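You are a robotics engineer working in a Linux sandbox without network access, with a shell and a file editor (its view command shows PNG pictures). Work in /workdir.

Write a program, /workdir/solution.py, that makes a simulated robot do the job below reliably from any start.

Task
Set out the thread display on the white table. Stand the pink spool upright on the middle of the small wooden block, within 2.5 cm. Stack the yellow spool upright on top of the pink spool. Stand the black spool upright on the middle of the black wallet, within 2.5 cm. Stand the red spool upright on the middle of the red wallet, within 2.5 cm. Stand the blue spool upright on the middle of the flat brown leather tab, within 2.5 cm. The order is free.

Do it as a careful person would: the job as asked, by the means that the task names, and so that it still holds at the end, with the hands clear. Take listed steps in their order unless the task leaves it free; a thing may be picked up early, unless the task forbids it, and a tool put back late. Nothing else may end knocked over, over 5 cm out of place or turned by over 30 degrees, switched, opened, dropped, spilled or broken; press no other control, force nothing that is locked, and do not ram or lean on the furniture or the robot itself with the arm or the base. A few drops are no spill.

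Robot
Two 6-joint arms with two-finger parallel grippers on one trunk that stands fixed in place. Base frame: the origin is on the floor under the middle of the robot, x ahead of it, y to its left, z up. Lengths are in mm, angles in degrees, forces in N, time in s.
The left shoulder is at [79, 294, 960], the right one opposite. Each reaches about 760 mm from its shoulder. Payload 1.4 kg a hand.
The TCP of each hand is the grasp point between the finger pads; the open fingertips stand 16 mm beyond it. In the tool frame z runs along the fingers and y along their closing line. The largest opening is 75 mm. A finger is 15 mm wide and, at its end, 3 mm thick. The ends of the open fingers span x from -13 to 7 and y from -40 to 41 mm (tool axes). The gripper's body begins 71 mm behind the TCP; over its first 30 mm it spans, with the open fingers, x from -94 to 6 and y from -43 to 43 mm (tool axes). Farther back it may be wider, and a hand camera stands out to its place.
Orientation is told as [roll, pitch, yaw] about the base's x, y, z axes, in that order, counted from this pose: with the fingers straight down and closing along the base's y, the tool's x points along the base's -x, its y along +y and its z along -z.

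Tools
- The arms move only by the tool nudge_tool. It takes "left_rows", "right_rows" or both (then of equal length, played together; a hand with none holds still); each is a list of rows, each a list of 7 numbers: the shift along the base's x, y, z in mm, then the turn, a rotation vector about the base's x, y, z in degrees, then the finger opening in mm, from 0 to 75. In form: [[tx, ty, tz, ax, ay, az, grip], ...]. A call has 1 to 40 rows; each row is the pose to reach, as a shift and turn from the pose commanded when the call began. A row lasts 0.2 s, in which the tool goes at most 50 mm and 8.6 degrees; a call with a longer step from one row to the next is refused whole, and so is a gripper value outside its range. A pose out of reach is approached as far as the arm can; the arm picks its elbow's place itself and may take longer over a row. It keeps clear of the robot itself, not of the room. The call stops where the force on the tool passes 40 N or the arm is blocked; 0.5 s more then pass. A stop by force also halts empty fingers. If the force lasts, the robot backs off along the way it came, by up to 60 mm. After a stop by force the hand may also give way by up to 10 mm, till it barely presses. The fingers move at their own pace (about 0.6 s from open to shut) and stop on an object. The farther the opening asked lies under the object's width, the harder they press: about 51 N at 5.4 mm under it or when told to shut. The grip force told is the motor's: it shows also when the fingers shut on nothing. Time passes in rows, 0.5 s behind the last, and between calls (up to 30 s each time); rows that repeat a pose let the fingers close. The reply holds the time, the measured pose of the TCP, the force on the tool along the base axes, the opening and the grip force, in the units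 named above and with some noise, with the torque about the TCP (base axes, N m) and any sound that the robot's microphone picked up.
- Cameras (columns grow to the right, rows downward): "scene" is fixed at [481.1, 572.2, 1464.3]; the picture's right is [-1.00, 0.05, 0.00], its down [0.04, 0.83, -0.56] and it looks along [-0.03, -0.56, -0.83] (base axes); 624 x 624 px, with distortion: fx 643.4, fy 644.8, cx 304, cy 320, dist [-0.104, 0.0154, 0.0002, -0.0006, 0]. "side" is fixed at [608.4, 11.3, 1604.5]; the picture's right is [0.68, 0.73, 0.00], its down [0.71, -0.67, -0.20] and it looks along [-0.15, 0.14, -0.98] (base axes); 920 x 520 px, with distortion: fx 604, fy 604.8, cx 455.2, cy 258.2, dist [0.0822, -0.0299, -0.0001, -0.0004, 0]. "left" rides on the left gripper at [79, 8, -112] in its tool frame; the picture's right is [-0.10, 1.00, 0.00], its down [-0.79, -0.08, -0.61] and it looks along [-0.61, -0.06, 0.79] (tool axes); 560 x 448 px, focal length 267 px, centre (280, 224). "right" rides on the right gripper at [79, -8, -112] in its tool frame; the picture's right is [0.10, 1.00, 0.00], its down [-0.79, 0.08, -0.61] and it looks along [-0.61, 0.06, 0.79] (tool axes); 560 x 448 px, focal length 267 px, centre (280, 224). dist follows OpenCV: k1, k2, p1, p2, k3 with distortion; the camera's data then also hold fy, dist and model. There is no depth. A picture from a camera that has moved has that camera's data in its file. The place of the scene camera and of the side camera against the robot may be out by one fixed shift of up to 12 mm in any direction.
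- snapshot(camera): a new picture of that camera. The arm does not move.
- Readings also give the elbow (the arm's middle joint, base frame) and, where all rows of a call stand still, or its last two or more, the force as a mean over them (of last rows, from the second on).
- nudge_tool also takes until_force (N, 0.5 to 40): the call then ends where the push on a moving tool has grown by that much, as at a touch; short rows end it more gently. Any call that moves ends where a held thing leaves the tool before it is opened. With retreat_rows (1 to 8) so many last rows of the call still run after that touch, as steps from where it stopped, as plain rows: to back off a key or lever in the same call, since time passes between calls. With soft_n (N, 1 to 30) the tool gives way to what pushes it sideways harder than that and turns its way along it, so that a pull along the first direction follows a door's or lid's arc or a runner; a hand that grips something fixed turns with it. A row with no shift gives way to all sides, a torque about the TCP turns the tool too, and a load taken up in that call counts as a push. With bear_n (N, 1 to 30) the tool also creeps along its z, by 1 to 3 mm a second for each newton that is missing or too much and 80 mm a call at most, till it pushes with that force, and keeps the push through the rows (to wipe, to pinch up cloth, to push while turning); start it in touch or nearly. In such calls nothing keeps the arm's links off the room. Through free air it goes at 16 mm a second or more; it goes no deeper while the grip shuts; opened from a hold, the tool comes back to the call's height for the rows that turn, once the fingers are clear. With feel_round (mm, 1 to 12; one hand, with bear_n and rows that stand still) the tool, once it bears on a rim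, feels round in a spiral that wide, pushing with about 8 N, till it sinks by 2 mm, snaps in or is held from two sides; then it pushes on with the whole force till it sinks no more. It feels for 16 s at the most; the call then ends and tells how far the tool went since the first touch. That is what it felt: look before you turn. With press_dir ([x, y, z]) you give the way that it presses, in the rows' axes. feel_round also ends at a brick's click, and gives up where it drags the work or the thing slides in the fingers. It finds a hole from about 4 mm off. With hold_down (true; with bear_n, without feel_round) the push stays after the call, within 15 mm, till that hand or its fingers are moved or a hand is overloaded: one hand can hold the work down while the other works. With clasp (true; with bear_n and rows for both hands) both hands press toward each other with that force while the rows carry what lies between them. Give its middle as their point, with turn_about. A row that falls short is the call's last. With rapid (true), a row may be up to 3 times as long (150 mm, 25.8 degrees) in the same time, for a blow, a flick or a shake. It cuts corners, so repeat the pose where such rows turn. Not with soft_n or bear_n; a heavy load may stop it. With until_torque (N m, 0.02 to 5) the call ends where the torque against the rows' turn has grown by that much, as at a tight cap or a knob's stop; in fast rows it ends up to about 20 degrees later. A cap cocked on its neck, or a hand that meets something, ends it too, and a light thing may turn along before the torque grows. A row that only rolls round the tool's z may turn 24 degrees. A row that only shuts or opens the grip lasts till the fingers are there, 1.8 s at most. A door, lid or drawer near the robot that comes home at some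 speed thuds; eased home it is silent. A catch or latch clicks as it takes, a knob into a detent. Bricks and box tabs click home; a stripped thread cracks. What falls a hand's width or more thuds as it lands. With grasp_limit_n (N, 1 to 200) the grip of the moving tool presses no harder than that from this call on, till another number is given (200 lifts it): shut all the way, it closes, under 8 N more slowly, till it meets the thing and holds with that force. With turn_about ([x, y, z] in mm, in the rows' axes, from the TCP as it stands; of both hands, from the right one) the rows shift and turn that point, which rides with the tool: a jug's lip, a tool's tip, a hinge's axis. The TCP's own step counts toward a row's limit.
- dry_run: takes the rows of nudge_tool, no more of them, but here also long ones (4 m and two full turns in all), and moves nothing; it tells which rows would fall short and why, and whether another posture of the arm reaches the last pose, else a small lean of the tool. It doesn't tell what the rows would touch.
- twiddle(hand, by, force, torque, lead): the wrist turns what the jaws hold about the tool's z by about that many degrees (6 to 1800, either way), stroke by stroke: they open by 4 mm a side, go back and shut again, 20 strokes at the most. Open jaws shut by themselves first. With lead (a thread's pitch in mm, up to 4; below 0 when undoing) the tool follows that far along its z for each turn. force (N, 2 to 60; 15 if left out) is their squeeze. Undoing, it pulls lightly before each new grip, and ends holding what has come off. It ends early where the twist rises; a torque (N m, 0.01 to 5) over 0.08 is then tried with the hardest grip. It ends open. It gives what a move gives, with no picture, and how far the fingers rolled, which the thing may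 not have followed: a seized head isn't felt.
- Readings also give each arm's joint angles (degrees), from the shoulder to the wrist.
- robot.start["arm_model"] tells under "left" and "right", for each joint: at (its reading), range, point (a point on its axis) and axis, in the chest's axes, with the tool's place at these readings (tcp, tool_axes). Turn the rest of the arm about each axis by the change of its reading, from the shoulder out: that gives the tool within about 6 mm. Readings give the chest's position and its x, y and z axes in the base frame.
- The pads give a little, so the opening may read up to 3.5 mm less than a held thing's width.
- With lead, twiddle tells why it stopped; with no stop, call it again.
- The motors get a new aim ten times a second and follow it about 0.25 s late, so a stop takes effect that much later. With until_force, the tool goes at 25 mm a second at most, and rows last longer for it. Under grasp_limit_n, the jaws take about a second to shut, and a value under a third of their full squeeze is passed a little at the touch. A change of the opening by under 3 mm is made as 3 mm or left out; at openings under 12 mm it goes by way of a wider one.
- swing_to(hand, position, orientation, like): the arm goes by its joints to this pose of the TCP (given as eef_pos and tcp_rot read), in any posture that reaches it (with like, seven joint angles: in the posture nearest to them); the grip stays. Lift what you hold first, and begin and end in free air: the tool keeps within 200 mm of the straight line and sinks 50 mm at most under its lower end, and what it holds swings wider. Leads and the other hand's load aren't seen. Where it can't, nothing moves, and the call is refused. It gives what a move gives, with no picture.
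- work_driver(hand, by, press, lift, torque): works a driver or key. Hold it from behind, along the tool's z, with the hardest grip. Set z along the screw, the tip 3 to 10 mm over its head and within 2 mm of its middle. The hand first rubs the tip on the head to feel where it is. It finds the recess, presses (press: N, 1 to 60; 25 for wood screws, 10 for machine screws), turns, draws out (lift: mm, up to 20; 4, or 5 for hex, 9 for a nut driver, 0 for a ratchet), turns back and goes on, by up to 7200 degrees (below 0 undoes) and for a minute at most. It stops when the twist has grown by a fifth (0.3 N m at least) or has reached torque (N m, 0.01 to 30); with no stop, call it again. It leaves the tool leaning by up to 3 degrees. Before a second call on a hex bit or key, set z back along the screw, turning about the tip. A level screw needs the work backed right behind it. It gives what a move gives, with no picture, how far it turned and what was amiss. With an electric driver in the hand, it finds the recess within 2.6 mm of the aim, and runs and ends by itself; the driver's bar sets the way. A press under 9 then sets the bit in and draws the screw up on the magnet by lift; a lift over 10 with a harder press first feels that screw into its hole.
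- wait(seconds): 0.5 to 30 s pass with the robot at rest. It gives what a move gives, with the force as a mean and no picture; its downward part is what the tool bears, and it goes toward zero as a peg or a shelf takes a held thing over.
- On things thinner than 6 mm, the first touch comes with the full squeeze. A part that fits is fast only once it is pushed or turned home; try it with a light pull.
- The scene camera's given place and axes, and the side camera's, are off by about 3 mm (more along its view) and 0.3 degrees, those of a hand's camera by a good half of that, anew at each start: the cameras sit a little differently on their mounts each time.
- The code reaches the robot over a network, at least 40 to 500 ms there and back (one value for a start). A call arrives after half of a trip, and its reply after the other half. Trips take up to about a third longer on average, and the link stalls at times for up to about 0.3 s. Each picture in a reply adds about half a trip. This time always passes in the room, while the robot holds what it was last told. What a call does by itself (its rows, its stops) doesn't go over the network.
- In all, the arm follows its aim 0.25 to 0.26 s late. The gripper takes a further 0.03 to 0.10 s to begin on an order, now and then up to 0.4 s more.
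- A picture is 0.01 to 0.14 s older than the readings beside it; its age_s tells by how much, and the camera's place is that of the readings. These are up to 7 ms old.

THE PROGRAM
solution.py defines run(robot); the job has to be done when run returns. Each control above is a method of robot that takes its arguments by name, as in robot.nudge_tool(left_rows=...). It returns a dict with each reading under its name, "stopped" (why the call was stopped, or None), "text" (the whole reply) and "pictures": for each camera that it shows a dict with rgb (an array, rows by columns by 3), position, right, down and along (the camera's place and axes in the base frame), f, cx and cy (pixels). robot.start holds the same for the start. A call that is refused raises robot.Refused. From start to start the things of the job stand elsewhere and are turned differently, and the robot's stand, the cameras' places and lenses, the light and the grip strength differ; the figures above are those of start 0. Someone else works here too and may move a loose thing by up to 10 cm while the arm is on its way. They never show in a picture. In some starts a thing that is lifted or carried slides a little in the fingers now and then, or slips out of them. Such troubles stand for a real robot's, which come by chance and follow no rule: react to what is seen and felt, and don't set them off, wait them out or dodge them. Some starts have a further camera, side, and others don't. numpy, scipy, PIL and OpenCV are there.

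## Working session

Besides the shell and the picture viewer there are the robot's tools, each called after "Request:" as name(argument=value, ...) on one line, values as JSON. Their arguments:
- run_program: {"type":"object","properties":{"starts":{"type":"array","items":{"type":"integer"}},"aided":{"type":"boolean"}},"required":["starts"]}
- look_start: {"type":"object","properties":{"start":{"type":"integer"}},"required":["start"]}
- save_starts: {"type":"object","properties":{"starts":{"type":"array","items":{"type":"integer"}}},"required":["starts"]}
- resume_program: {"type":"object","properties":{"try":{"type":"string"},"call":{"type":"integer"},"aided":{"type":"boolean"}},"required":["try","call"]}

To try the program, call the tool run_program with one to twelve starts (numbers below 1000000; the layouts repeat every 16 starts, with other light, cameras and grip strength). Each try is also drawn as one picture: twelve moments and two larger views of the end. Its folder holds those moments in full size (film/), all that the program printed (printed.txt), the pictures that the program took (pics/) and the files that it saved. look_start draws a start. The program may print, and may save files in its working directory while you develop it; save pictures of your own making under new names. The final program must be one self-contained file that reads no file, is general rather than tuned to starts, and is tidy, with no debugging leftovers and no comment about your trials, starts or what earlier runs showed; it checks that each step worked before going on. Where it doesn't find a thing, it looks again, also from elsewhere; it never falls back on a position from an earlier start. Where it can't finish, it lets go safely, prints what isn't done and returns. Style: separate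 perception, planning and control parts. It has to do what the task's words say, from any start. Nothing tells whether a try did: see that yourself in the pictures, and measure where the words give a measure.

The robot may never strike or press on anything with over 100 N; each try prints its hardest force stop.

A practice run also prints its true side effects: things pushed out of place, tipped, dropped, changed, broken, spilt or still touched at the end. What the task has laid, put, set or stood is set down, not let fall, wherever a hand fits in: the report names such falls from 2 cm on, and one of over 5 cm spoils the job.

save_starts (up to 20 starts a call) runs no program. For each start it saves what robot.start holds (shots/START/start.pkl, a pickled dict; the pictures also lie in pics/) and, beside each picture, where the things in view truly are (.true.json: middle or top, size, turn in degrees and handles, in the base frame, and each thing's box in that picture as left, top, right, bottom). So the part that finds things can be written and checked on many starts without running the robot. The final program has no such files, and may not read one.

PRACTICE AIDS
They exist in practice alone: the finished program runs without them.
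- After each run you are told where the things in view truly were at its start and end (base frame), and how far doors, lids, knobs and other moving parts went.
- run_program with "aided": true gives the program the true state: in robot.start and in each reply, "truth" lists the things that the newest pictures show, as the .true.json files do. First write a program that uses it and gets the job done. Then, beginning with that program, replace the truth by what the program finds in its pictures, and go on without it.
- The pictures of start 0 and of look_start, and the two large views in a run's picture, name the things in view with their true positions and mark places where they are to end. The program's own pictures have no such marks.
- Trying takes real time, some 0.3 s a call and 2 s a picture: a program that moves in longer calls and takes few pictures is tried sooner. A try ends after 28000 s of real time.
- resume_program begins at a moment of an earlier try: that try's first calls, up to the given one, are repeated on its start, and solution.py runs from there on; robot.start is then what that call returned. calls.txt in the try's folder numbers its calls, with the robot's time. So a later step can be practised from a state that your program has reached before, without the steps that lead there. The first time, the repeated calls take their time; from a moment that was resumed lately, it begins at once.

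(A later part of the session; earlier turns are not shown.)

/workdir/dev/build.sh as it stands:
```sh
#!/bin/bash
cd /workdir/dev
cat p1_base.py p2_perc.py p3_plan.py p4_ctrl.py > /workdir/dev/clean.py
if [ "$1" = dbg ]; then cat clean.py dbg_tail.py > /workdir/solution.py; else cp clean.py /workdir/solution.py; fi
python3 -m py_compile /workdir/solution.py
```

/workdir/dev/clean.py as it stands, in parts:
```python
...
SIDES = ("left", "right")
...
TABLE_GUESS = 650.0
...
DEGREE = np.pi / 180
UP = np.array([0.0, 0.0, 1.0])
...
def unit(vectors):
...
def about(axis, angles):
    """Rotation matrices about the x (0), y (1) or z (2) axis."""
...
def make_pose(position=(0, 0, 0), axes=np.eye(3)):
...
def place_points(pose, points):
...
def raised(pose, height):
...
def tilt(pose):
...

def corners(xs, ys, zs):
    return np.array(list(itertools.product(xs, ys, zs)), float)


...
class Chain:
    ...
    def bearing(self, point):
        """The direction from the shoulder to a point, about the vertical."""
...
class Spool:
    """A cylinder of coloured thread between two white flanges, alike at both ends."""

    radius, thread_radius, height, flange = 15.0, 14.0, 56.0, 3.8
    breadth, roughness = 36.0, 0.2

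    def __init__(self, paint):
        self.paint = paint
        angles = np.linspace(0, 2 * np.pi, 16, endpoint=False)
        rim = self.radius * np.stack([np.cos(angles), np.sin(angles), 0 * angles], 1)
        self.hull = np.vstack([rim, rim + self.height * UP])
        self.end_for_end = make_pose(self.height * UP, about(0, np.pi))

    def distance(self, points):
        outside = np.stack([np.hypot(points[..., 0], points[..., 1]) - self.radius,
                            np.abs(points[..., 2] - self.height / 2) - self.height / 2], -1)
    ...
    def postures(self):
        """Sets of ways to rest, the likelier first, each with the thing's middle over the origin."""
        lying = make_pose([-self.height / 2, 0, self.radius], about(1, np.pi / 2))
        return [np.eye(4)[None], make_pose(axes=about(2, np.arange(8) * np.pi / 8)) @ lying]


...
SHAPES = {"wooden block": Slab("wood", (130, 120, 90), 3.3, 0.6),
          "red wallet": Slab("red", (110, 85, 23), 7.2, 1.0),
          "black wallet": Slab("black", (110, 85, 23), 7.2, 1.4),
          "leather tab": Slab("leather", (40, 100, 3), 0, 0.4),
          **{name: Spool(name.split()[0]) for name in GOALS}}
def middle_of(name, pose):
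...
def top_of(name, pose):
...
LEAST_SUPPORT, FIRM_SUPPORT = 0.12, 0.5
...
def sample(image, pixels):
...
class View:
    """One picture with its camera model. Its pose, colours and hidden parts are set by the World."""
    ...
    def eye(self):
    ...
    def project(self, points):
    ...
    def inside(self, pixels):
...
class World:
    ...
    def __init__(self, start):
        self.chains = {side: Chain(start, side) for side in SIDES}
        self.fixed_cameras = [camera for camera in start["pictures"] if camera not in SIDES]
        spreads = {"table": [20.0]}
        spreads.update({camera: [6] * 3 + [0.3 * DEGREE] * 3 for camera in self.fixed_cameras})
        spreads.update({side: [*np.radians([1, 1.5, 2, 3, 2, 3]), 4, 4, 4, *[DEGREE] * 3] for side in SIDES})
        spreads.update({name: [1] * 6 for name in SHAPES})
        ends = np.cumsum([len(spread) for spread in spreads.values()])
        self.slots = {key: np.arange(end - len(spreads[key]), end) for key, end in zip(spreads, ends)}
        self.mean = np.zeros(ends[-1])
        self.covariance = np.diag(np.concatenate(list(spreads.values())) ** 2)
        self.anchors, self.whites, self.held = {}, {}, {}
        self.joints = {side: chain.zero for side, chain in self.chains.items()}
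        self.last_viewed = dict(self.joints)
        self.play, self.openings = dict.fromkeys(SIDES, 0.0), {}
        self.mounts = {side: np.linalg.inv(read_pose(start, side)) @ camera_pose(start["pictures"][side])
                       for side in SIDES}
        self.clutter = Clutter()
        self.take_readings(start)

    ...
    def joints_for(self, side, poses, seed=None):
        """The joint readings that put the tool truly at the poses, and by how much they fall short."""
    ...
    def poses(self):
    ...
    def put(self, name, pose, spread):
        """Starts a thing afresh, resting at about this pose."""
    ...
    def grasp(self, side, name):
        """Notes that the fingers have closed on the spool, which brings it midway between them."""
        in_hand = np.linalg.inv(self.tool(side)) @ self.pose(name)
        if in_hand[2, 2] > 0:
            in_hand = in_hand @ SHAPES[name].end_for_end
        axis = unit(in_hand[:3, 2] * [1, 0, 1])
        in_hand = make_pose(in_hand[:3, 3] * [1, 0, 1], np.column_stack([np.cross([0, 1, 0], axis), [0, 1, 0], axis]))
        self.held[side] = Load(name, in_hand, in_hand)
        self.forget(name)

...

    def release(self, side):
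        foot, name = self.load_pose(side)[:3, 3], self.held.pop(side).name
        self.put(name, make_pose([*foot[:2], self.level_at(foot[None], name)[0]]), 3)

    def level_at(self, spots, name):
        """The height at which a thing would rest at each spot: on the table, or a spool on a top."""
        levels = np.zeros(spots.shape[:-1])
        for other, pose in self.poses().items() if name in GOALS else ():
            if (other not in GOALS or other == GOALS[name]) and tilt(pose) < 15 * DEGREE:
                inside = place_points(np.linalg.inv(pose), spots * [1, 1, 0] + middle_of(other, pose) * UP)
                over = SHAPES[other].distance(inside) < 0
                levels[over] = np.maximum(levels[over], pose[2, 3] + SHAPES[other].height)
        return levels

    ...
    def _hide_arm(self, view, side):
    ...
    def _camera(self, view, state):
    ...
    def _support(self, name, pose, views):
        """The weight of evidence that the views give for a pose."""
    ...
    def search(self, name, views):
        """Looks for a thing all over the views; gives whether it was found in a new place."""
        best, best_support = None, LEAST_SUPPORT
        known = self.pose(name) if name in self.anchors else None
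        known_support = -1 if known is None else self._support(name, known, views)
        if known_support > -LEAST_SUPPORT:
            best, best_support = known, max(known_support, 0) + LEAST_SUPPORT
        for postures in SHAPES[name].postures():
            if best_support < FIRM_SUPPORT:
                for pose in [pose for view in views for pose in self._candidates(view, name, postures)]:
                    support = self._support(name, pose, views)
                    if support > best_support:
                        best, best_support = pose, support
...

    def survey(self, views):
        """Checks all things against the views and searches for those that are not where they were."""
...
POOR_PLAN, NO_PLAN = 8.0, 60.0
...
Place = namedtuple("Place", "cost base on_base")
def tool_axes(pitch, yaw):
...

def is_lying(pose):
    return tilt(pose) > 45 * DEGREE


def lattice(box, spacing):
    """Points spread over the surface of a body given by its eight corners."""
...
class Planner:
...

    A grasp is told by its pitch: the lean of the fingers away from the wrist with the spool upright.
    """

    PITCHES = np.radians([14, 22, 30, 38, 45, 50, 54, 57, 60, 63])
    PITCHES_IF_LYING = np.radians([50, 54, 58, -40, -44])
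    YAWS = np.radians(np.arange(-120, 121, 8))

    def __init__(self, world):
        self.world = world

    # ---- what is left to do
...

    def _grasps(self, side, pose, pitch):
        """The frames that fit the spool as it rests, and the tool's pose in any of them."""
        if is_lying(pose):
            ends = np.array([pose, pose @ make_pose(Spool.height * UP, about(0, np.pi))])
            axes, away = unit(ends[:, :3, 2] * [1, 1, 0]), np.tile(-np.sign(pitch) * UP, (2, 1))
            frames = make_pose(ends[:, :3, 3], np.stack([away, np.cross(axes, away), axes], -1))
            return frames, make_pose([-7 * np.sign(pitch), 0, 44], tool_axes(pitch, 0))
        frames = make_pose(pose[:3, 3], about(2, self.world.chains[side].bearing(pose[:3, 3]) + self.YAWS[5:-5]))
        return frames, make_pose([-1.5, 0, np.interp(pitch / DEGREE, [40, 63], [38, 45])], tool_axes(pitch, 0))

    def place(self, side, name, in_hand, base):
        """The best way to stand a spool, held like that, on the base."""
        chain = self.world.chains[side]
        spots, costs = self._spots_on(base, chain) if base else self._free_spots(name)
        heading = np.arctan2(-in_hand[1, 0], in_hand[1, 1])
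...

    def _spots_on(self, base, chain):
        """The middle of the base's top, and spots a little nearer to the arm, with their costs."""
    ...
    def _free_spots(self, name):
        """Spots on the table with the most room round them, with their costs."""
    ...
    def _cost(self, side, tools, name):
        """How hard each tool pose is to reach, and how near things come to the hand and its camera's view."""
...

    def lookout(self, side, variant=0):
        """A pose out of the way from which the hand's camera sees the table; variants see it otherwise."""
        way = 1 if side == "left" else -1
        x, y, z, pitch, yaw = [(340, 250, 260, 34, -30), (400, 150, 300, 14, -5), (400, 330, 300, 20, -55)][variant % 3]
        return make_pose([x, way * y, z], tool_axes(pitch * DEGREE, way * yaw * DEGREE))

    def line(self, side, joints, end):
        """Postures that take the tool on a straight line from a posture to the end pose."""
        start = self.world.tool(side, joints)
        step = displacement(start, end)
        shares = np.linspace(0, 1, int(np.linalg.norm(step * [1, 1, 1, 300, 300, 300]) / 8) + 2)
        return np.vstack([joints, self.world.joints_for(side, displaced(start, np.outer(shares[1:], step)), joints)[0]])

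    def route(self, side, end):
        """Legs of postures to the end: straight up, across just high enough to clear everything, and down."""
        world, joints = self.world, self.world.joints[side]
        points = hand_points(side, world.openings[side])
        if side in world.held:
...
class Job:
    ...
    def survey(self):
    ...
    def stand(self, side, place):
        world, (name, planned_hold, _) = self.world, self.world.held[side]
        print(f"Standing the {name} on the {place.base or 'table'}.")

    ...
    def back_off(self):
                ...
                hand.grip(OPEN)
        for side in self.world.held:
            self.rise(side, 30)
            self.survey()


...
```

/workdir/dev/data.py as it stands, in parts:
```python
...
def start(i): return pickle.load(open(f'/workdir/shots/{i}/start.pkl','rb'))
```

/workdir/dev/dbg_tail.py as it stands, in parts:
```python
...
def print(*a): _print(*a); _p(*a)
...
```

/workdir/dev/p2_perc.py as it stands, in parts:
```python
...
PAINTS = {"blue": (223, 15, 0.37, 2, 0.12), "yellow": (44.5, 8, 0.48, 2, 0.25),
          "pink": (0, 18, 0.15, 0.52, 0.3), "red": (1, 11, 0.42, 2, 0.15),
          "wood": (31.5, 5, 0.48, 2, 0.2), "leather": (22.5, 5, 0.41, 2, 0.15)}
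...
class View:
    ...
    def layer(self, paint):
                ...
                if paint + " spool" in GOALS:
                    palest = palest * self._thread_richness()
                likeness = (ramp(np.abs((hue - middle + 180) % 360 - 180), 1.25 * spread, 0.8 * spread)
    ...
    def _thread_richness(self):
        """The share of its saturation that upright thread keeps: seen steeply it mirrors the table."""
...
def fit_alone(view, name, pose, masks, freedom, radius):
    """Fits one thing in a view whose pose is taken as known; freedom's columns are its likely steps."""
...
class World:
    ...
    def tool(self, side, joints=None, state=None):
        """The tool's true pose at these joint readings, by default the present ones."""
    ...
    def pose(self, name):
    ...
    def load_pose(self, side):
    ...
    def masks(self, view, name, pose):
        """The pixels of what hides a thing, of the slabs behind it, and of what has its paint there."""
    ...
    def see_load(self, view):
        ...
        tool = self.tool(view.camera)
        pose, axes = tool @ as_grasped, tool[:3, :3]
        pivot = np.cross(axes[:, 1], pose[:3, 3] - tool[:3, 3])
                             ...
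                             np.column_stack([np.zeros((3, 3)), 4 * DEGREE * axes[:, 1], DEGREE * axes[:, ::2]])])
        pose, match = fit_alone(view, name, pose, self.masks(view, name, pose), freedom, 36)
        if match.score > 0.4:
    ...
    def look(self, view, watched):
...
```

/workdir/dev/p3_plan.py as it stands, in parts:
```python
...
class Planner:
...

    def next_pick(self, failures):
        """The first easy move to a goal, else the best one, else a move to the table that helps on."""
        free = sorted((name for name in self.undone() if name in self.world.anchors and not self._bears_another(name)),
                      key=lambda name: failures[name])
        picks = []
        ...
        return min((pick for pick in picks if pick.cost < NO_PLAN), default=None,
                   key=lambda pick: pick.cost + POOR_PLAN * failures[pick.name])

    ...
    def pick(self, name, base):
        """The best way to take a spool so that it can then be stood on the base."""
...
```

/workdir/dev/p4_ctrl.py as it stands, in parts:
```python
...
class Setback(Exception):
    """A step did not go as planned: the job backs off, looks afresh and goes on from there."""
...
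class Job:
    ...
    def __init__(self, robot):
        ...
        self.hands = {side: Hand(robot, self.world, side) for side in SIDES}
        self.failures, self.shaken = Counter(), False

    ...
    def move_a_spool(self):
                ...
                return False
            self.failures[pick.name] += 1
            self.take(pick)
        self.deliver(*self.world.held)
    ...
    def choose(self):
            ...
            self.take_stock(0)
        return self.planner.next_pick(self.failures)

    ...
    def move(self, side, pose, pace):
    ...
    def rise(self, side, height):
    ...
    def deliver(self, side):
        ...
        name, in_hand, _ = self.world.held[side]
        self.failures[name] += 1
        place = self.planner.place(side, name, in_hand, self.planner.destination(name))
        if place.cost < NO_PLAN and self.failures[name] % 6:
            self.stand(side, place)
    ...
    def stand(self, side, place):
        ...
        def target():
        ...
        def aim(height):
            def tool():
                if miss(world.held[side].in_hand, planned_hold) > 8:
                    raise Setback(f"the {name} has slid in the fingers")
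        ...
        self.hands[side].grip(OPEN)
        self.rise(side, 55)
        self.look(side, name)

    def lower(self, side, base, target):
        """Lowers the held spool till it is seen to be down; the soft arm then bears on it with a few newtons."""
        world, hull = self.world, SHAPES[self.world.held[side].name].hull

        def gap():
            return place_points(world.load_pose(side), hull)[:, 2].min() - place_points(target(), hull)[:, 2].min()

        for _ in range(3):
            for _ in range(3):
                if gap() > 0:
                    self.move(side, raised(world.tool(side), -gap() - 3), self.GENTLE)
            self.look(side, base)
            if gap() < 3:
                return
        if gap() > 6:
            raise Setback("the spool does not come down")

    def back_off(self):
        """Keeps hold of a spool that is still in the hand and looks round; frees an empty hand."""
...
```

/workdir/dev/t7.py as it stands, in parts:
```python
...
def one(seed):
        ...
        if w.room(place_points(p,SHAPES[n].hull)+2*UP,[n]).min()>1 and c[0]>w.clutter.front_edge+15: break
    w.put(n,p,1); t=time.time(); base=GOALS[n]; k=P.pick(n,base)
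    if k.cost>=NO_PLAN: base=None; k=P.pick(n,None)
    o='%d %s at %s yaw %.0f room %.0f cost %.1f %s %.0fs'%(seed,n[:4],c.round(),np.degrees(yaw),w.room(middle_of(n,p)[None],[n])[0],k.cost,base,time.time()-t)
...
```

View /tmp/m.png

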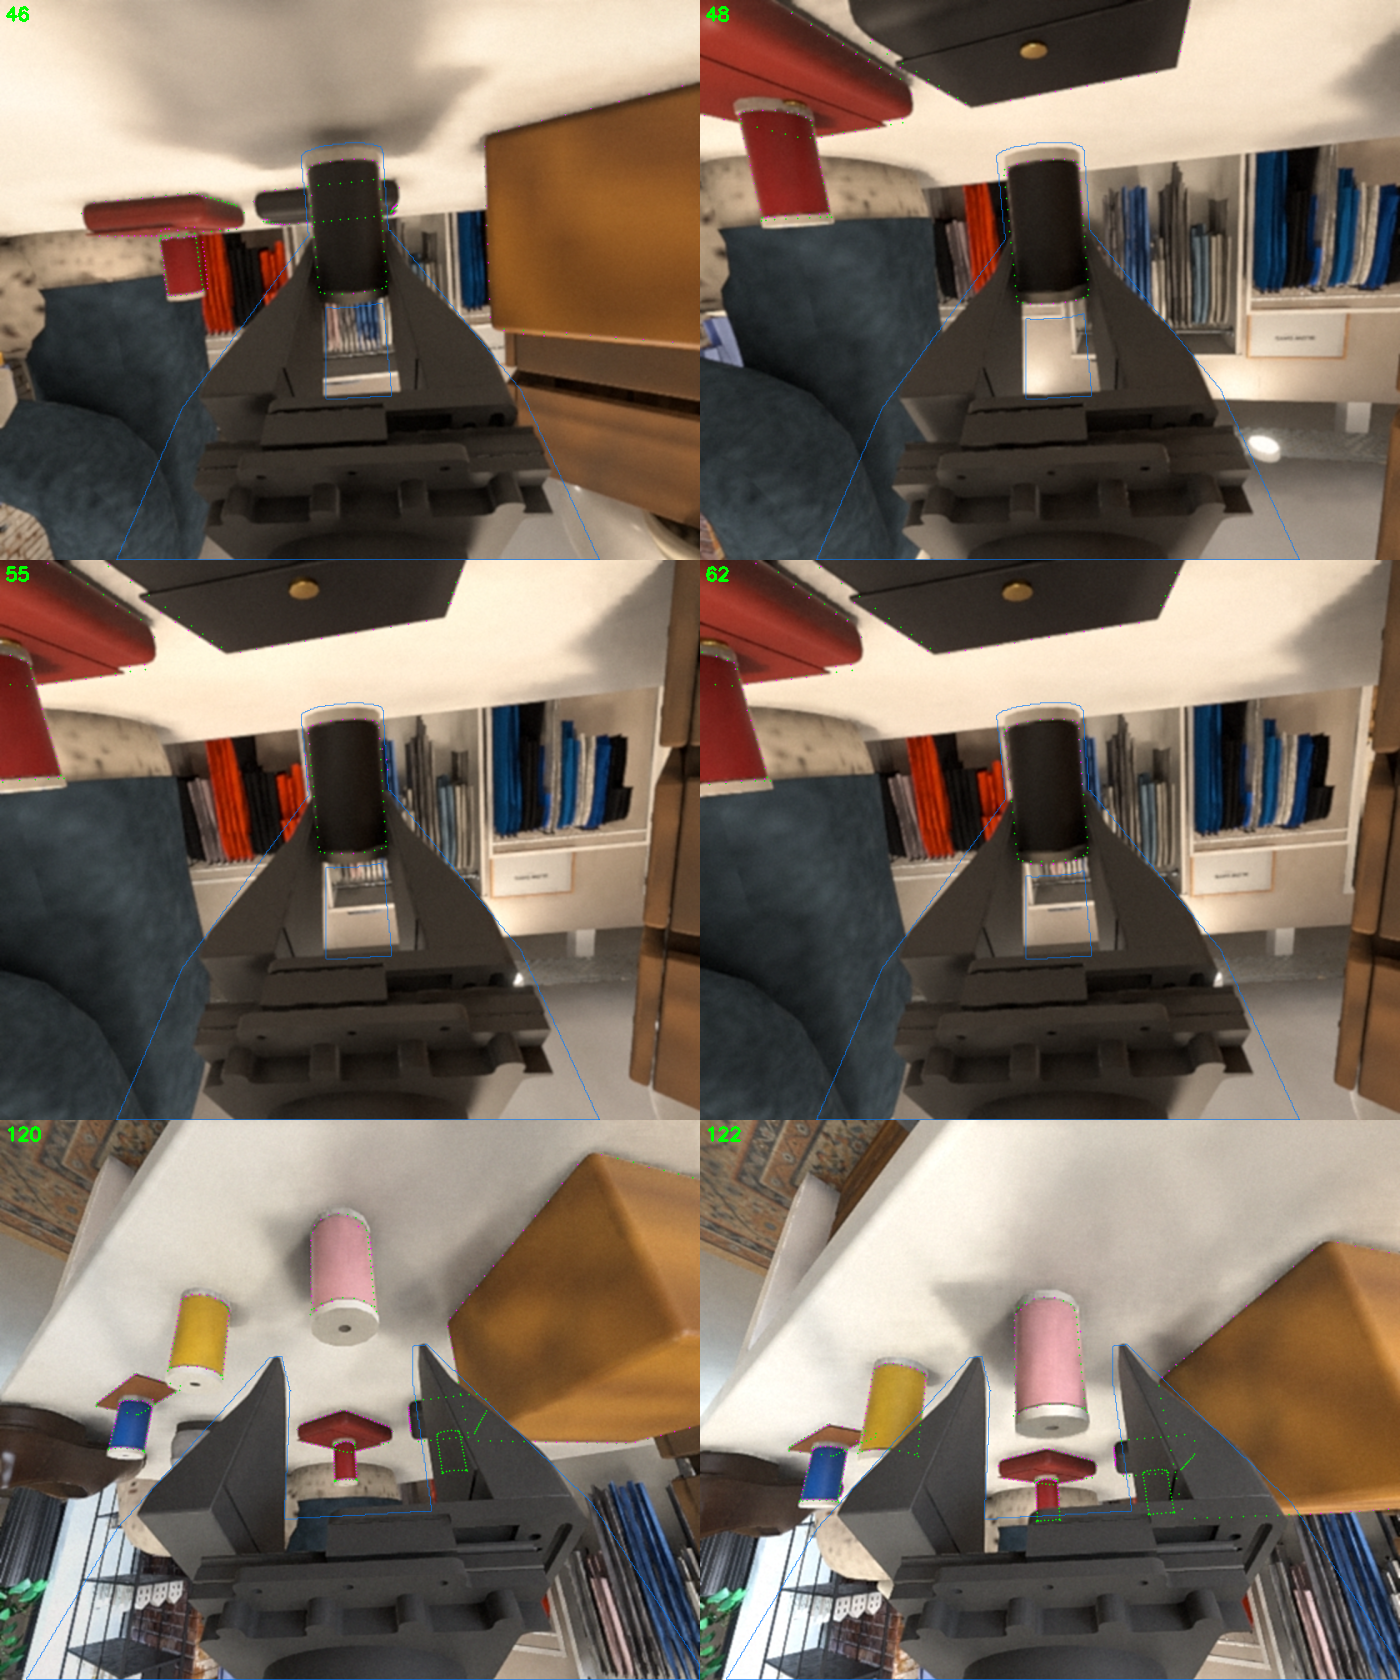

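```bash
cd /workdir/dev && export OMP_NUM_THREADS=1 && python3 - <<'EOF'
s=open('p2_perc.py').read()
s=s.replace('"pink": (0, 18, 0.15, 0.52, 0.3)','"pink": (-1, 19, 0.11, 0.52, 0.3)')
s=s.replace("palest = palest * self._thread_richness()","palest = np.maximum(palest * self._thread_richness(), 0.11)")
old=s[s.index("        pose, axes = tool @ as_grasped"):s.index("        pose, match = fit_alone(view, name, pose, self.masks(view, name, pose), freedom, 36)")]
s=s.replace(old,'''        pose = tool @ as_grasped
        axes = pose[:3, :3]
        pivot = np.cross(axes[:, 1], pose[:3, 3] - tool[:3, 3])
        freedom = np.vstack([np.column_stack([axes * [1.5, 1, 4], 4 * DEGREE * pivot, np.zeros((3, 2))]),
                             np.column_stack([np.zeros((3, 3)), 4 * DEGREE * axes[:, 1], DEGREE * tool[:3, :3:2]])])
''')
open('p2_perc.py','w').write(s)
s=open('p3_plan.py').read()
s=s.replace("def next_pick(self, failures):","def next_pick(self, tries):").replace("failures[name])","tries[name] // 2)").replace("POOR_PLAN * failures[pick.name]","POOR_PLAN * tries[pick.name]")
open('p3_plan.py','w').write(s)
s=open('p4_ctrl.py').read()
s=s.replace("self.failures, self.shaken = Counter(), False","self.tries, self.deliveries, self.shaken = Counter(), 0, False")
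s=s.replace("            self.failures[pick.name] += 1\n","            self.tries[pick.name] += 1\n            self.deliveries = 0\n")
s=s.replace("next_pick(self.failures)","next_pick(self.tries)")
s=s.replace("        self.failures[name] += 1\n","        self.deliveries += 1\n").replace("self.failures[name] % 6","self.deliveries < 5")
s=s.replace("planned_hold) > 8","planned_hold) > 12")
s=s.replace('''        self.rise(side, 55)
        self.look(side, name)
''','''        self.rise(side, 55)
        self.look(side, None)
''')
a=s.index("    def lower(self"); b=s.index("    def back_off")
s=s[:a]+'''    def lower(self, side, base, target):
        """Lowers the held spool till it is seen to be down, or is nearly there and sinks no more."""
        world, hull = self.world, SHAPES[self.world.held[side].name].hull

        def gap():
            return place_points(world.load_pose(side), hull)[:, 2].min() - place_points(target(), hull)[:, 2].min()

        for _ in range(5):
            before = gap()
            self.move(side, raised(world.tool(side), 0.5 - before), self.GENTLE)
            sunk = before - gap()
            self.look(side, base)
            if gap() < 2.8 or (gap() < 5 and sunk < 0.3 * before):
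                return
        raise Setback("the spool does not come down")

'''+s[b:]
open('p4_ctrl.py','w').write(s)
EOF
./build.sh dbg; python3 passive.py 014_start0 014_start2 014_start29 014_start10
```

```text
014_start2 66 survey 9.6s missing [] off {'pins': array([  4.,  11., -13.])}
014_start10 70 doubt blus [  0. 100.]
014_start0 143 doubt yels [ -0. 100.]
014_start29 152 doubt blas [ 41.1 100. ]
reds last look: err xyz, height, tilt, true tilt: -1 -1 3 2 6 6 | 3 -0 -2 2 0 1 | -9 1 2 0 1 2 | -0 2 1 0 2 1  mean [-1.7  0.3  0.9  1.   2.2  2.5]
blas last look: err xyz, height, tilt, true tilt: -0 1 2 2 1 6 | 1 -2 1 2 6 7 | -1 1 3 0 5 5 | 2 0 0 0 2 0  mean [0.6 0.1 1.5 1.  3.2 4.5]
blus last look: err xyz, height, tilt, true tilt: -2 0 1 0 2 0 | -1 2 1 0 1 1 | -0 1 0 0 2 1 | -1 2 1 0 2 0  mean [-0.9  1.2  0.8  0.5  1.8  0.5]
pins last look: err xyz, height, tilt, true tilt: -3 0 2 0 3 1 | -2 1 3 0 3 0 | -4 1 2 0 2 1 | -1 1 2 0 3 1  mean [-2.4  0.6  2.   0.   2.6  0.8]
yels last look: err xyz, height, tilt, true tilt: 2 0 -1 0 1 1 | 0 -0 -0 0 1 0 | -0 -0 -1 0 1 2 | 1 -0 -2 0 1 1  mean [ 0.5 -0.1 -1.   0.   1.2  1. ]
```

```bash
cd /workdir/dev && export OMP_NUM_THREADS=1; (DRAW=63,64,65,66 W=700 python3 passive.py 014_start2; cp /tmp/m.png /tmp/m1.png) & V=1 STOP=35 python3 passive.py 014_start10; wait
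```

```text
reds last look: err xyz, height, tilt, true tilt: -0 2 1 0 2 1  mean [-0.1  1.6  1.3  0.5  1.7  1. ]
014_start2 66 survey 9.5s missing [] off {'pins': array([  4.,  11., -13.])}
reds last look: err xyz, height, tilt, true tilt: 3 -0 -2 2 0 1  mean [ 3.  -0.  -2.3  1.5  0.2  1. ]
```

View /tmp/m1.png

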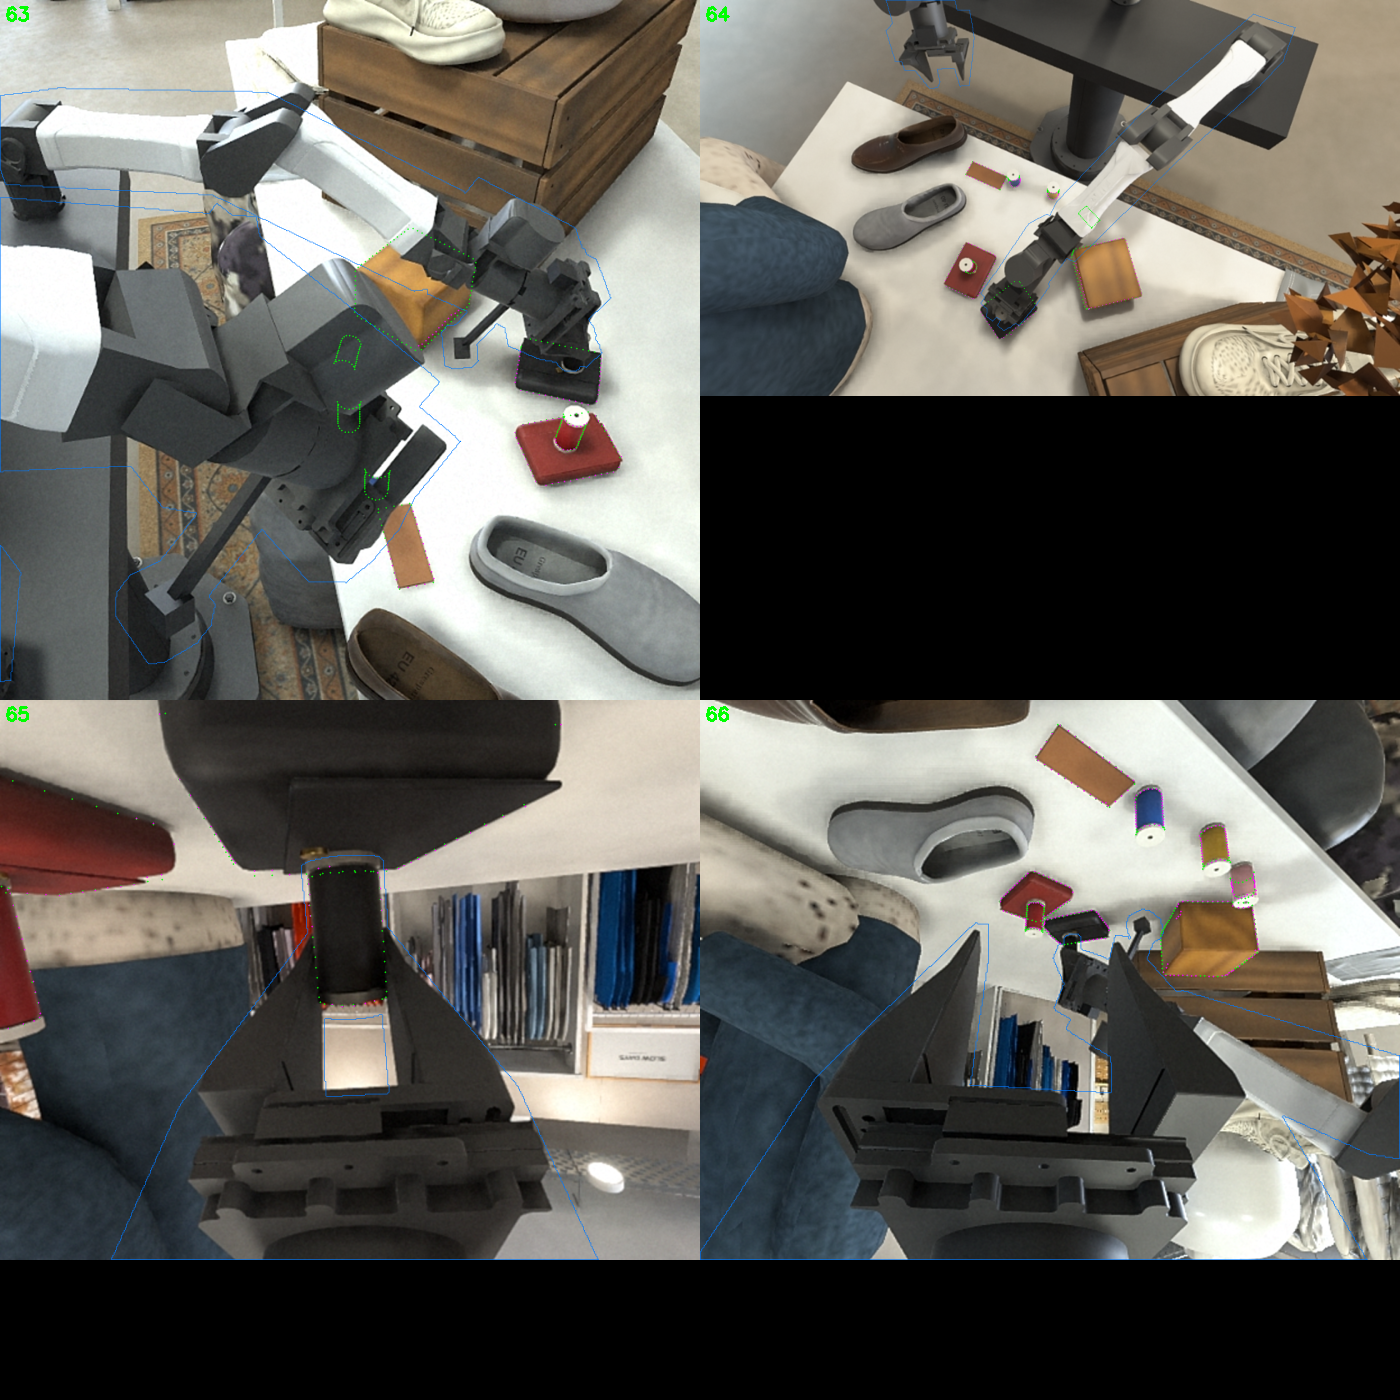

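```bash
cd /workdir/dev && export OMP_NUM_THREADS=1; cat > t8.py <<'EOF'
from t6 import *
C=[(340,250,260,34,-30),(300,250,260,34,-30),(260,250,240,34,-25),(290,120,260,30,-10),(260,160,200,34,-10),(280,400,260,30,-45),(240,294,180,30,-25)]
for i in range(20):
    w,P=world(i); st=data.start(i); o=''
    pts=np.array([middle_of(n,p) for n,p in w.poses().items()]+[top_of('wooden block',w.pose('wooden block'))+h*UP for h in (28,84)])
    for c in ('scene','side'):
        v=View(c,st['pictures'][c]); v.pose=w._camera(v,w.mean); q=v.project(pts); ins=v.inside(q); o+=' | %s %s out %d:'%(c,v.eye.round().astype(int),(~ins).sum())
        for x,y,z,p,yaw in C:
            v.hidden[:]=0
            for s,way in zip(SIDES,(1,-1)):
                w.joints[s],sh=w.joints_for(s,make_pose([x,way*y,z],tool_axes(p*DEGREE,way*yaw*DEGREE))); assert sh<1,(x,y,z,sh); w._hide_arm(v,s)
            o+=' %d'%((sample(v.hidden,q[None])[0]>0)&ins).sum()
    print(i,o,'edge',w.clutter.front_edge)
for x,y,z,p,yaw in C: print(np.degrees(w.joints_for('left',make_pose([x,y,z],tool_axes(p*DEGREE,yaw*DEGREE)))[0]))
EOF
python3 t8.py
```

```text
0  | scene [483 575 815] out 0: 0 0 0 0 0 0 0 | side [611  13 957] out 0: 0 0 0 0 0 0 0 edge 408.0
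1  | scene [ 361 -441  784] out 0: 1 0 0 0 0 0 0 | side [ 648 -156 1301] out 0: 0 0 0 0 0 0 0 edge 352.0
2  | scene [ 293 -512  718] out 0: 3 2 0 0 0 0 0 | side [680 130 942] out 0: 0 0 0 0 0 0 0 edge 356.0
3  | scene [534 596 735] out 0: 0 0 0 0 0 0 0 | side [529  23 956] out 0: 0 0 0 0 0 0 0 edge 364.0
4  | scene [ 665 -580  575] out 0: 0 0 0 0 0 0 0 | side [459  -6 956] out 0: 0 0 0 0 0 0 0 edge 360.0
5  | scene [ 584 -614  544] out 0: 0 0 0 0 0 0 0 | side [716  81 904] out 0: 0 0 0 0 0 0 0 edge 360.0
6  | scene [150 630 621] out 0: 5 4 4 1 1 10 4 | side [708  24 929] out 0: 0 0 0 0 0 0 0 edge 352.0
7  | scene [ 535 -491  736] out 0: 0 0 0 0 0 0 0 | side [ 519  112 1307] out 0: 0 0 0 0 0 0 0 edge 356.0
8  | scene [ 898 -183  862] out 0: 0 0 0 0 0 0 0 | side [ 333  248 1025] out 0: 0 0 0 0 0 0 0 edge 348.0
9  | scene [ 280 -603  603] out 0: 3 0 0 0 0 4 0 | side [731 -42 891] out 0: 0 0 0 0 0 0 0 edge 360.0
10  | scene [ 425 -606  646] out 0: 0 0 0 0 0 0 0 | side [ 536 -424 1217] out 0: 0 0 0 0 0 0 0 edge 360.0
11  | scene [854 391 739] out 0: 0 0 0 0 0 0 0 | side [ 686 -165 1254] out 0: 0 0 0 0 0 0 0 edge 356.0
12  | scene [ 582 -563  712] out 0: 0 0 0 0 0 0 0 | side [ 602 -237 1279] out 0: 0 0 0 0 0 0 0 edge 348.0
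13  | scene [ 731 -497  792] out 0: 0 0 0 0 0 0 0 | side [ 270  -20 1020] out 0: 0 0 0 0 0 0 0 edge 396.0
14  | scene [ 410 -620  635] out 0: 0 0 0 0 0 0 0 | side [ 773  -19 1292] out 0: 0 0 0 0 0 0 0 edge 360.0
15  | scene [ 587 -527  745] out 0: 0 0 0 0 0 0 0 | side [698 173 960] out 0: 0 0 0 0 0 0 0 edge 352.0
16  | scene [1088   65  700] out 0: 0 0 0 0 0 0 0 | side [470  40 965] out 0: 0 0 0 0 0 0 0 edge 388.0
17  | scene [588 696 708] out 0: 0 0 0 0 0 0 0 | side [726 -16 933] out 0: 0 0 0 0 0 0 0 edge 360.0
18  | scene [ 594 -463  758] out 0: 0 0 0 0 0 0 0 | side [470 166 962] out 0: 0 0 0 0 0 0 0 edge 364.0
19  | scene [ 696 -478  698] out 0: 0 0 0 0 0 0 0 | side [555  98 953] out 0: 0 0 0 0 0 0 0 edge 348.0
[  5.  -14.9 136.8  23.3  77.  -23.4]
[  6.  -25.2 143.3  26.8  77.6 -22.5]
[  9.4 -36.4 153.3  26.6  82.1 -15.3]
[ 42.7  -9.1 130.6  29.2 106.7  26.6]
[ 41.9 -17.  153.1  10.6 108.2  24.8]
[-35.4  -8.7 128.5  51.6  61.  -81.3]
[ -6.  -30.2 163.7  16.7  75.7 -29.7]
```

```bash
cd /workdir/dev && export OMP_NUM_THREADS=1 && python3 - <<'EOF'
s=open('p1_base.py').read()
s=s.replace('''def corners(''','''def is_lying(pose):
    return tilt(pose) > 45 * DEGREE


def corners(''')
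s=s.replace('''    breadth, roughness = 36.0, 0.2
''','''    breadth, roughness = 36.0, 0.2
    LYING = make_pose([height / 2, 0, radius], about(1, -np.pi / 2))
    END_FOR_END = make_pose(height * UP, about(0, np.pi))
''')
s=s.replace("        self.end_for_end = make_pose(self.height * UP, about(0, np.pi))\n","")
s=s.replace('''        lying = make_pose([-self.height / 2, 0, self.radius], about(1, np.pi / 2))
''','').replace("np.pi / 8)) @ lying]","np.pi / 8)) @ self.LYING]")
open('p1_base.py','w').write(s)

s=open('p2_perc.py').read()
s=s.replace("SHAPES[name].end_for_end","Spool.END_FOR_END")
a=s.index("    def release(self"); b=s.index("    def level_at")
s=s[:a]+'''    def release(self, side):
        """Notes that the fingers have let go of the spool, which then rests as it was held."""
        pose, name = self.load_pose(side), self.held.pop(side).name
        spot, resting = (middle_of(name, pose), Spool.LYING) if is_lying(pose) else (pose[:3, 3], np.eye(4))
        heading = about(2, np.arctan2(-pose[0, 1], pose[1, 1]))
        self.put(name, make_pose([*spot[:2], self.level_at(spot[None], name)[0]], heading) @ resting, 3)

'''+s[b:]
s=s.replace('''                    support = self._support(name, pose, views)
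                    if support > best_support:''','''                    support = self._support(name, pose, views) - LEAST_SUPPORT * is_lying(pose)
                    if support > best_support:''')
s=s.replace('''        self.fixed_cameras = [camera for camera in start["pictures"] if camera not in SIDES]
''','''        self.fixed_cameras = {camera: picture["position"] - TABLE_GUESS * UP
                              for camera, picture in start["pictures"].items() if camera not in SIDES}
''')
open('p2_perc.py','w').write(s)

s=open('p3_plan.py').read()
s=s.replace('''def is_lying(pose):
    return tilt(pose) > 45 * DEGREE


''','')
s=s.replace('''    A grasp is told by its pitch: the lean of the fingers away from the wrist with the spool upright.
''','''    A grasp is told by its pitch: how far the fingers point ahead of straight down when the spool is
    upright. A lying spool that cannot be stood up from where it is gets laid in a better place first.
''')
s=s.replace("np.radians([50, 54, 58, -40, -44])","np.radians([50, 54, 58, -40, -44, -70, -82])")
s=s.replace('''    YAWS = np.radians(np.arange(-120, 121, 8))
''','''    YAWS = np.radians(np.arange(-120, 121, 8))
    # x, y, z, pitch and yaw in degrees of the left hand; the right one mirrors them.
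    LOOKOUTS = [(300, 250, 260, 34, -30), (290, 130, 260, 30, -10), (280, 380, 260, 30, -45)]
    CLOSER_LOOKOUTS = [(400, 150, 300, 14, -5), (400, 330, 300, 20, -55)]
''')
a=s.index("    def _grasps(self"); b=s.index("    def place(self")
s=s[:a]+'''    def _grasps(self, side, pose, pitch):
        """The frames that fit the spool as it rests, and the tool's pose in any of them."""
        if is_lying(pose):
            ends = np.array([pose, pose @ Spool.END_FOR_END])
            axes, away = unit(ends[:, :3, 2] * [1, 1, 0]), np.tile(-np.sign(pitch) * UP, (2, 1))
            return make_pose(ends[:, :3, 3], np.stack([away, np.cross(axes, away), axes], -1)), lying_grasp(pitch)
        frames = make_pose(pose[:3, 3], about(2, self.world.chains[side].bearing(pose[:3, 3]) + self.YAWS[5:-5]))
        return frames, make_pose([-1.5, 0, np.interp(pitch / DEGREE, [40, 63], [38, 45])], tool_axes(pitch, 0))

'''+s[b:]
s=s.replace('''def lattice(''','''def lying_grasp(pitch):
    """The tool's pose on a lying spool, high enough to keep the fingertips off the table."""
    return make_pose([-7 * np.sign(pitch), 0, np.interp(pitch / DEGREE, [-70, -44], [32, 44])], tool_axes(pitch, 0))


def lattice(''')
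s=s.replace('''        chain = self.world.chains[side]
        spots, costs = self._spots_on(base, chain) if base''','''        if in_hand[0, 2] > np.sin(58 * DEGREE) * SIGN:
            return Place(np.inf, base, None) if base else self._lay(side, name, in_hand)
        chain = self.world.chains[side]
        spots, costs = self._spots_on(base, chain) if base''').replace("in_hand[0, 2] > np.sin(58 * DEGREE) * SIGN","np.arcsin(-in_hand[0, 2]) < -58 * DEGREE")
s=s.replace('''    def _spots_on(''','''    def _lay(self, side, name, in_hand):
        """The best way to lay a spool on a free spot, ready for a grasp that stands it up."""
        spots, costs = self._free_spots(name)
        yaws = self.world.chains[side].bearing(spots)[:, None] + self.YAWS[8:-8]
        poses = make_pose(np.repeat(spots, yaws.shape[1], 0), about(2, yaws.ravel())) @ Spool.LYING
        costs = (np.repeat(costs, yaws.shape[1]) + self._cost(side, poses @ np.linalg.inv(in_hand), name)
                 + self._cost(side, poses @ lying_grasp(-40 * DEGREE), name) + POOR_PLAN)
        return Place(costs.min(), None, poses[costs.argmin()])

    def _spots_on(''')
a=s.index("    def lookout(self"); b=s.index("    def line(self")
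s=s[:a]+'''    def lookout(self, side, variant=0):
        """A pose from which the hand's camera sees the table; variant 0 keeps out of the fixed cameras' way."""
        way = 1 if side == "left" else -1
        poses = [make_pose([x, way * y, z], tool_axes(pitch * DEGREE, way * yaw * DEGREE))
                 for x, y, z, pitch, yaw in self.LOOKOUTS + self.CLOSER_LOOKOUTS]
        if variant:
            return poses[-variant]
        return min(poses[:len(self.LOOKOUTS)], key=lambda pose: self._things_hidden(side, pose))

    def _things_hidden(self, side, tool):
        world = self.world
        links = np.vstack([world.links(side, world.joints_for(side, tool, world.chains[side].zero)[0]), tool[:3, 3]])
        arm = np.linspace(links[:-1], links[1:], 10).reshape(-1, 1, 3)
        return sum(np.linalg.norm(arm - np.linspace(eye, middle_of(name, pose), 40), axis=-1).min() < 75
                   for eye in world.fixed_cameras.values() for name, pose in world.poses().items())

'''+s[b:]
open('p3_plan.py','w').write(s)

s=open('p4_ctrl.py').read()
s=s.replace('''        for side in self.world.held:
            self.rise(side, 30)
            self.survey()
''','''        for side in self.world.held:
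            self.rise(side, 30)
        self.survey()
''')
s=s.replace('''        print(f"Standing the {name}''','''        print(f"Setting the {name}''')
open('p4_ctrl.py','w').write(s)
EOF
./build.sh dbg; python3 - <<'EOF'
exec(open('clean.py').read())
for p in (-70,50): print(p,np.degrees(np.arcsin(-np.linalg.inv(lying_grasp(p*DEGREE))[0,2])))
EOF
```

```text
-70 -70.00000000000001
50 50.0
```

```bash
cd /workdir/dev && export OMP_NUM_THREADS=1 && sed -i 's/k=P.pick(n,base)$/k=P.pick(n,base); k0=k.cost/; s/if k.cost>=NO_PLAN: base=None; k=P.pick(n,None)/k2=P.pick(n,None)\n    if k.cost>=NO_PLAN or k.cost>k2.cost+12: base=None; k=k2/' t7.py && python3 t7.py 40 | sort -n | awk '{ if ($0 ~ /None/) print }'
```

```text
1 blac at [664. 121.  23.] yaw 136 room 15 cost inf None 0s
3 pink at [470. 123.   0.] yaw 78 room 60 cost 15.0 None 1s right p46 y78>p-44 y-80 10.5 J[ 40.  69.  77.  -8.  63. -28.]
6 blac at [523.  41.   0.] yaw 59 room 60 cost 11.7 None 1s right p50 y59>p-40 y-81 2.1 J[ 30.  69.  86. -16.  70. -19.]
9 blac at [503. 120.   0.] yaw 165 room 60 cost 20.1 None 1s left p20 y-15>p20 y-19 14.6 J[23. 63. 84. 14. 94.  6.]
11 red  at [637. -85.  23.] yaw 167 room 15 cost 18.9 None 1s right p50 y-13>p-40 y-80 9.8 J[ 29.  71.  70.  -6. 121.  29.]
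14 red  at [ 531. -187.    0.] yaw 99 room 60 cost 18.4 None 2s right p50 y99>p-40 y-71 5.0 J[  -1.   80.   55.   58.   42. -101.]
21 blac at [547. 163.   0.] yaw 177 room 26 cost inf None 0s
23 red  at [ 615. -148.    0.] yaw 154 room 39 cost inf None 0s
24 blac at [598. 104.   0.] yaw 103 room 60 cost inf None 0s
27 red  at [555. -81.   0.] yaw 73 room 60 cost 21.5 None 1s right p50 y73>p-40 y-80 9.8 J[ 14.  66.  85.  -5.  48. -46.]
30 red  at [561. -91.   0.] yaw 156 room 53 cost 9.2 None 2s right p50 y-24>p-40 y-71 5.0 J[ 30.  69.  83.   1. 129.  45.]
34 red  at [666. -70.  23.] yaw 164 room 15 cost 13.6 None 1s right p50 y-16>p-40 y-71 5.0 J[ 26.  86.  40.  19. 121.  32.]
35 red  at [628. -41.  23.] yaw 0 room 15 cost 10.2 None 1s left p50 y0>p-40 y92 2.5 J[ 39.  84.  42.   7. 118.  25.]
36 blac at [629. 103.   0.] yaw 92 room 59 cost inf None 1s
37 red  at [577.   1.   0.] yaw 81 room 37 cost 47.6 None 1s right p46 y81>p-44 y172 4.2 J[ 21.  82.  50.  20.  52. -48.]
38 red  at [594. -57.   0.] yaw 94 room 21 cost inf None 0s
39 pink at [501. 144.   0.] yaw 142 room 26 cost inf None 0s
```

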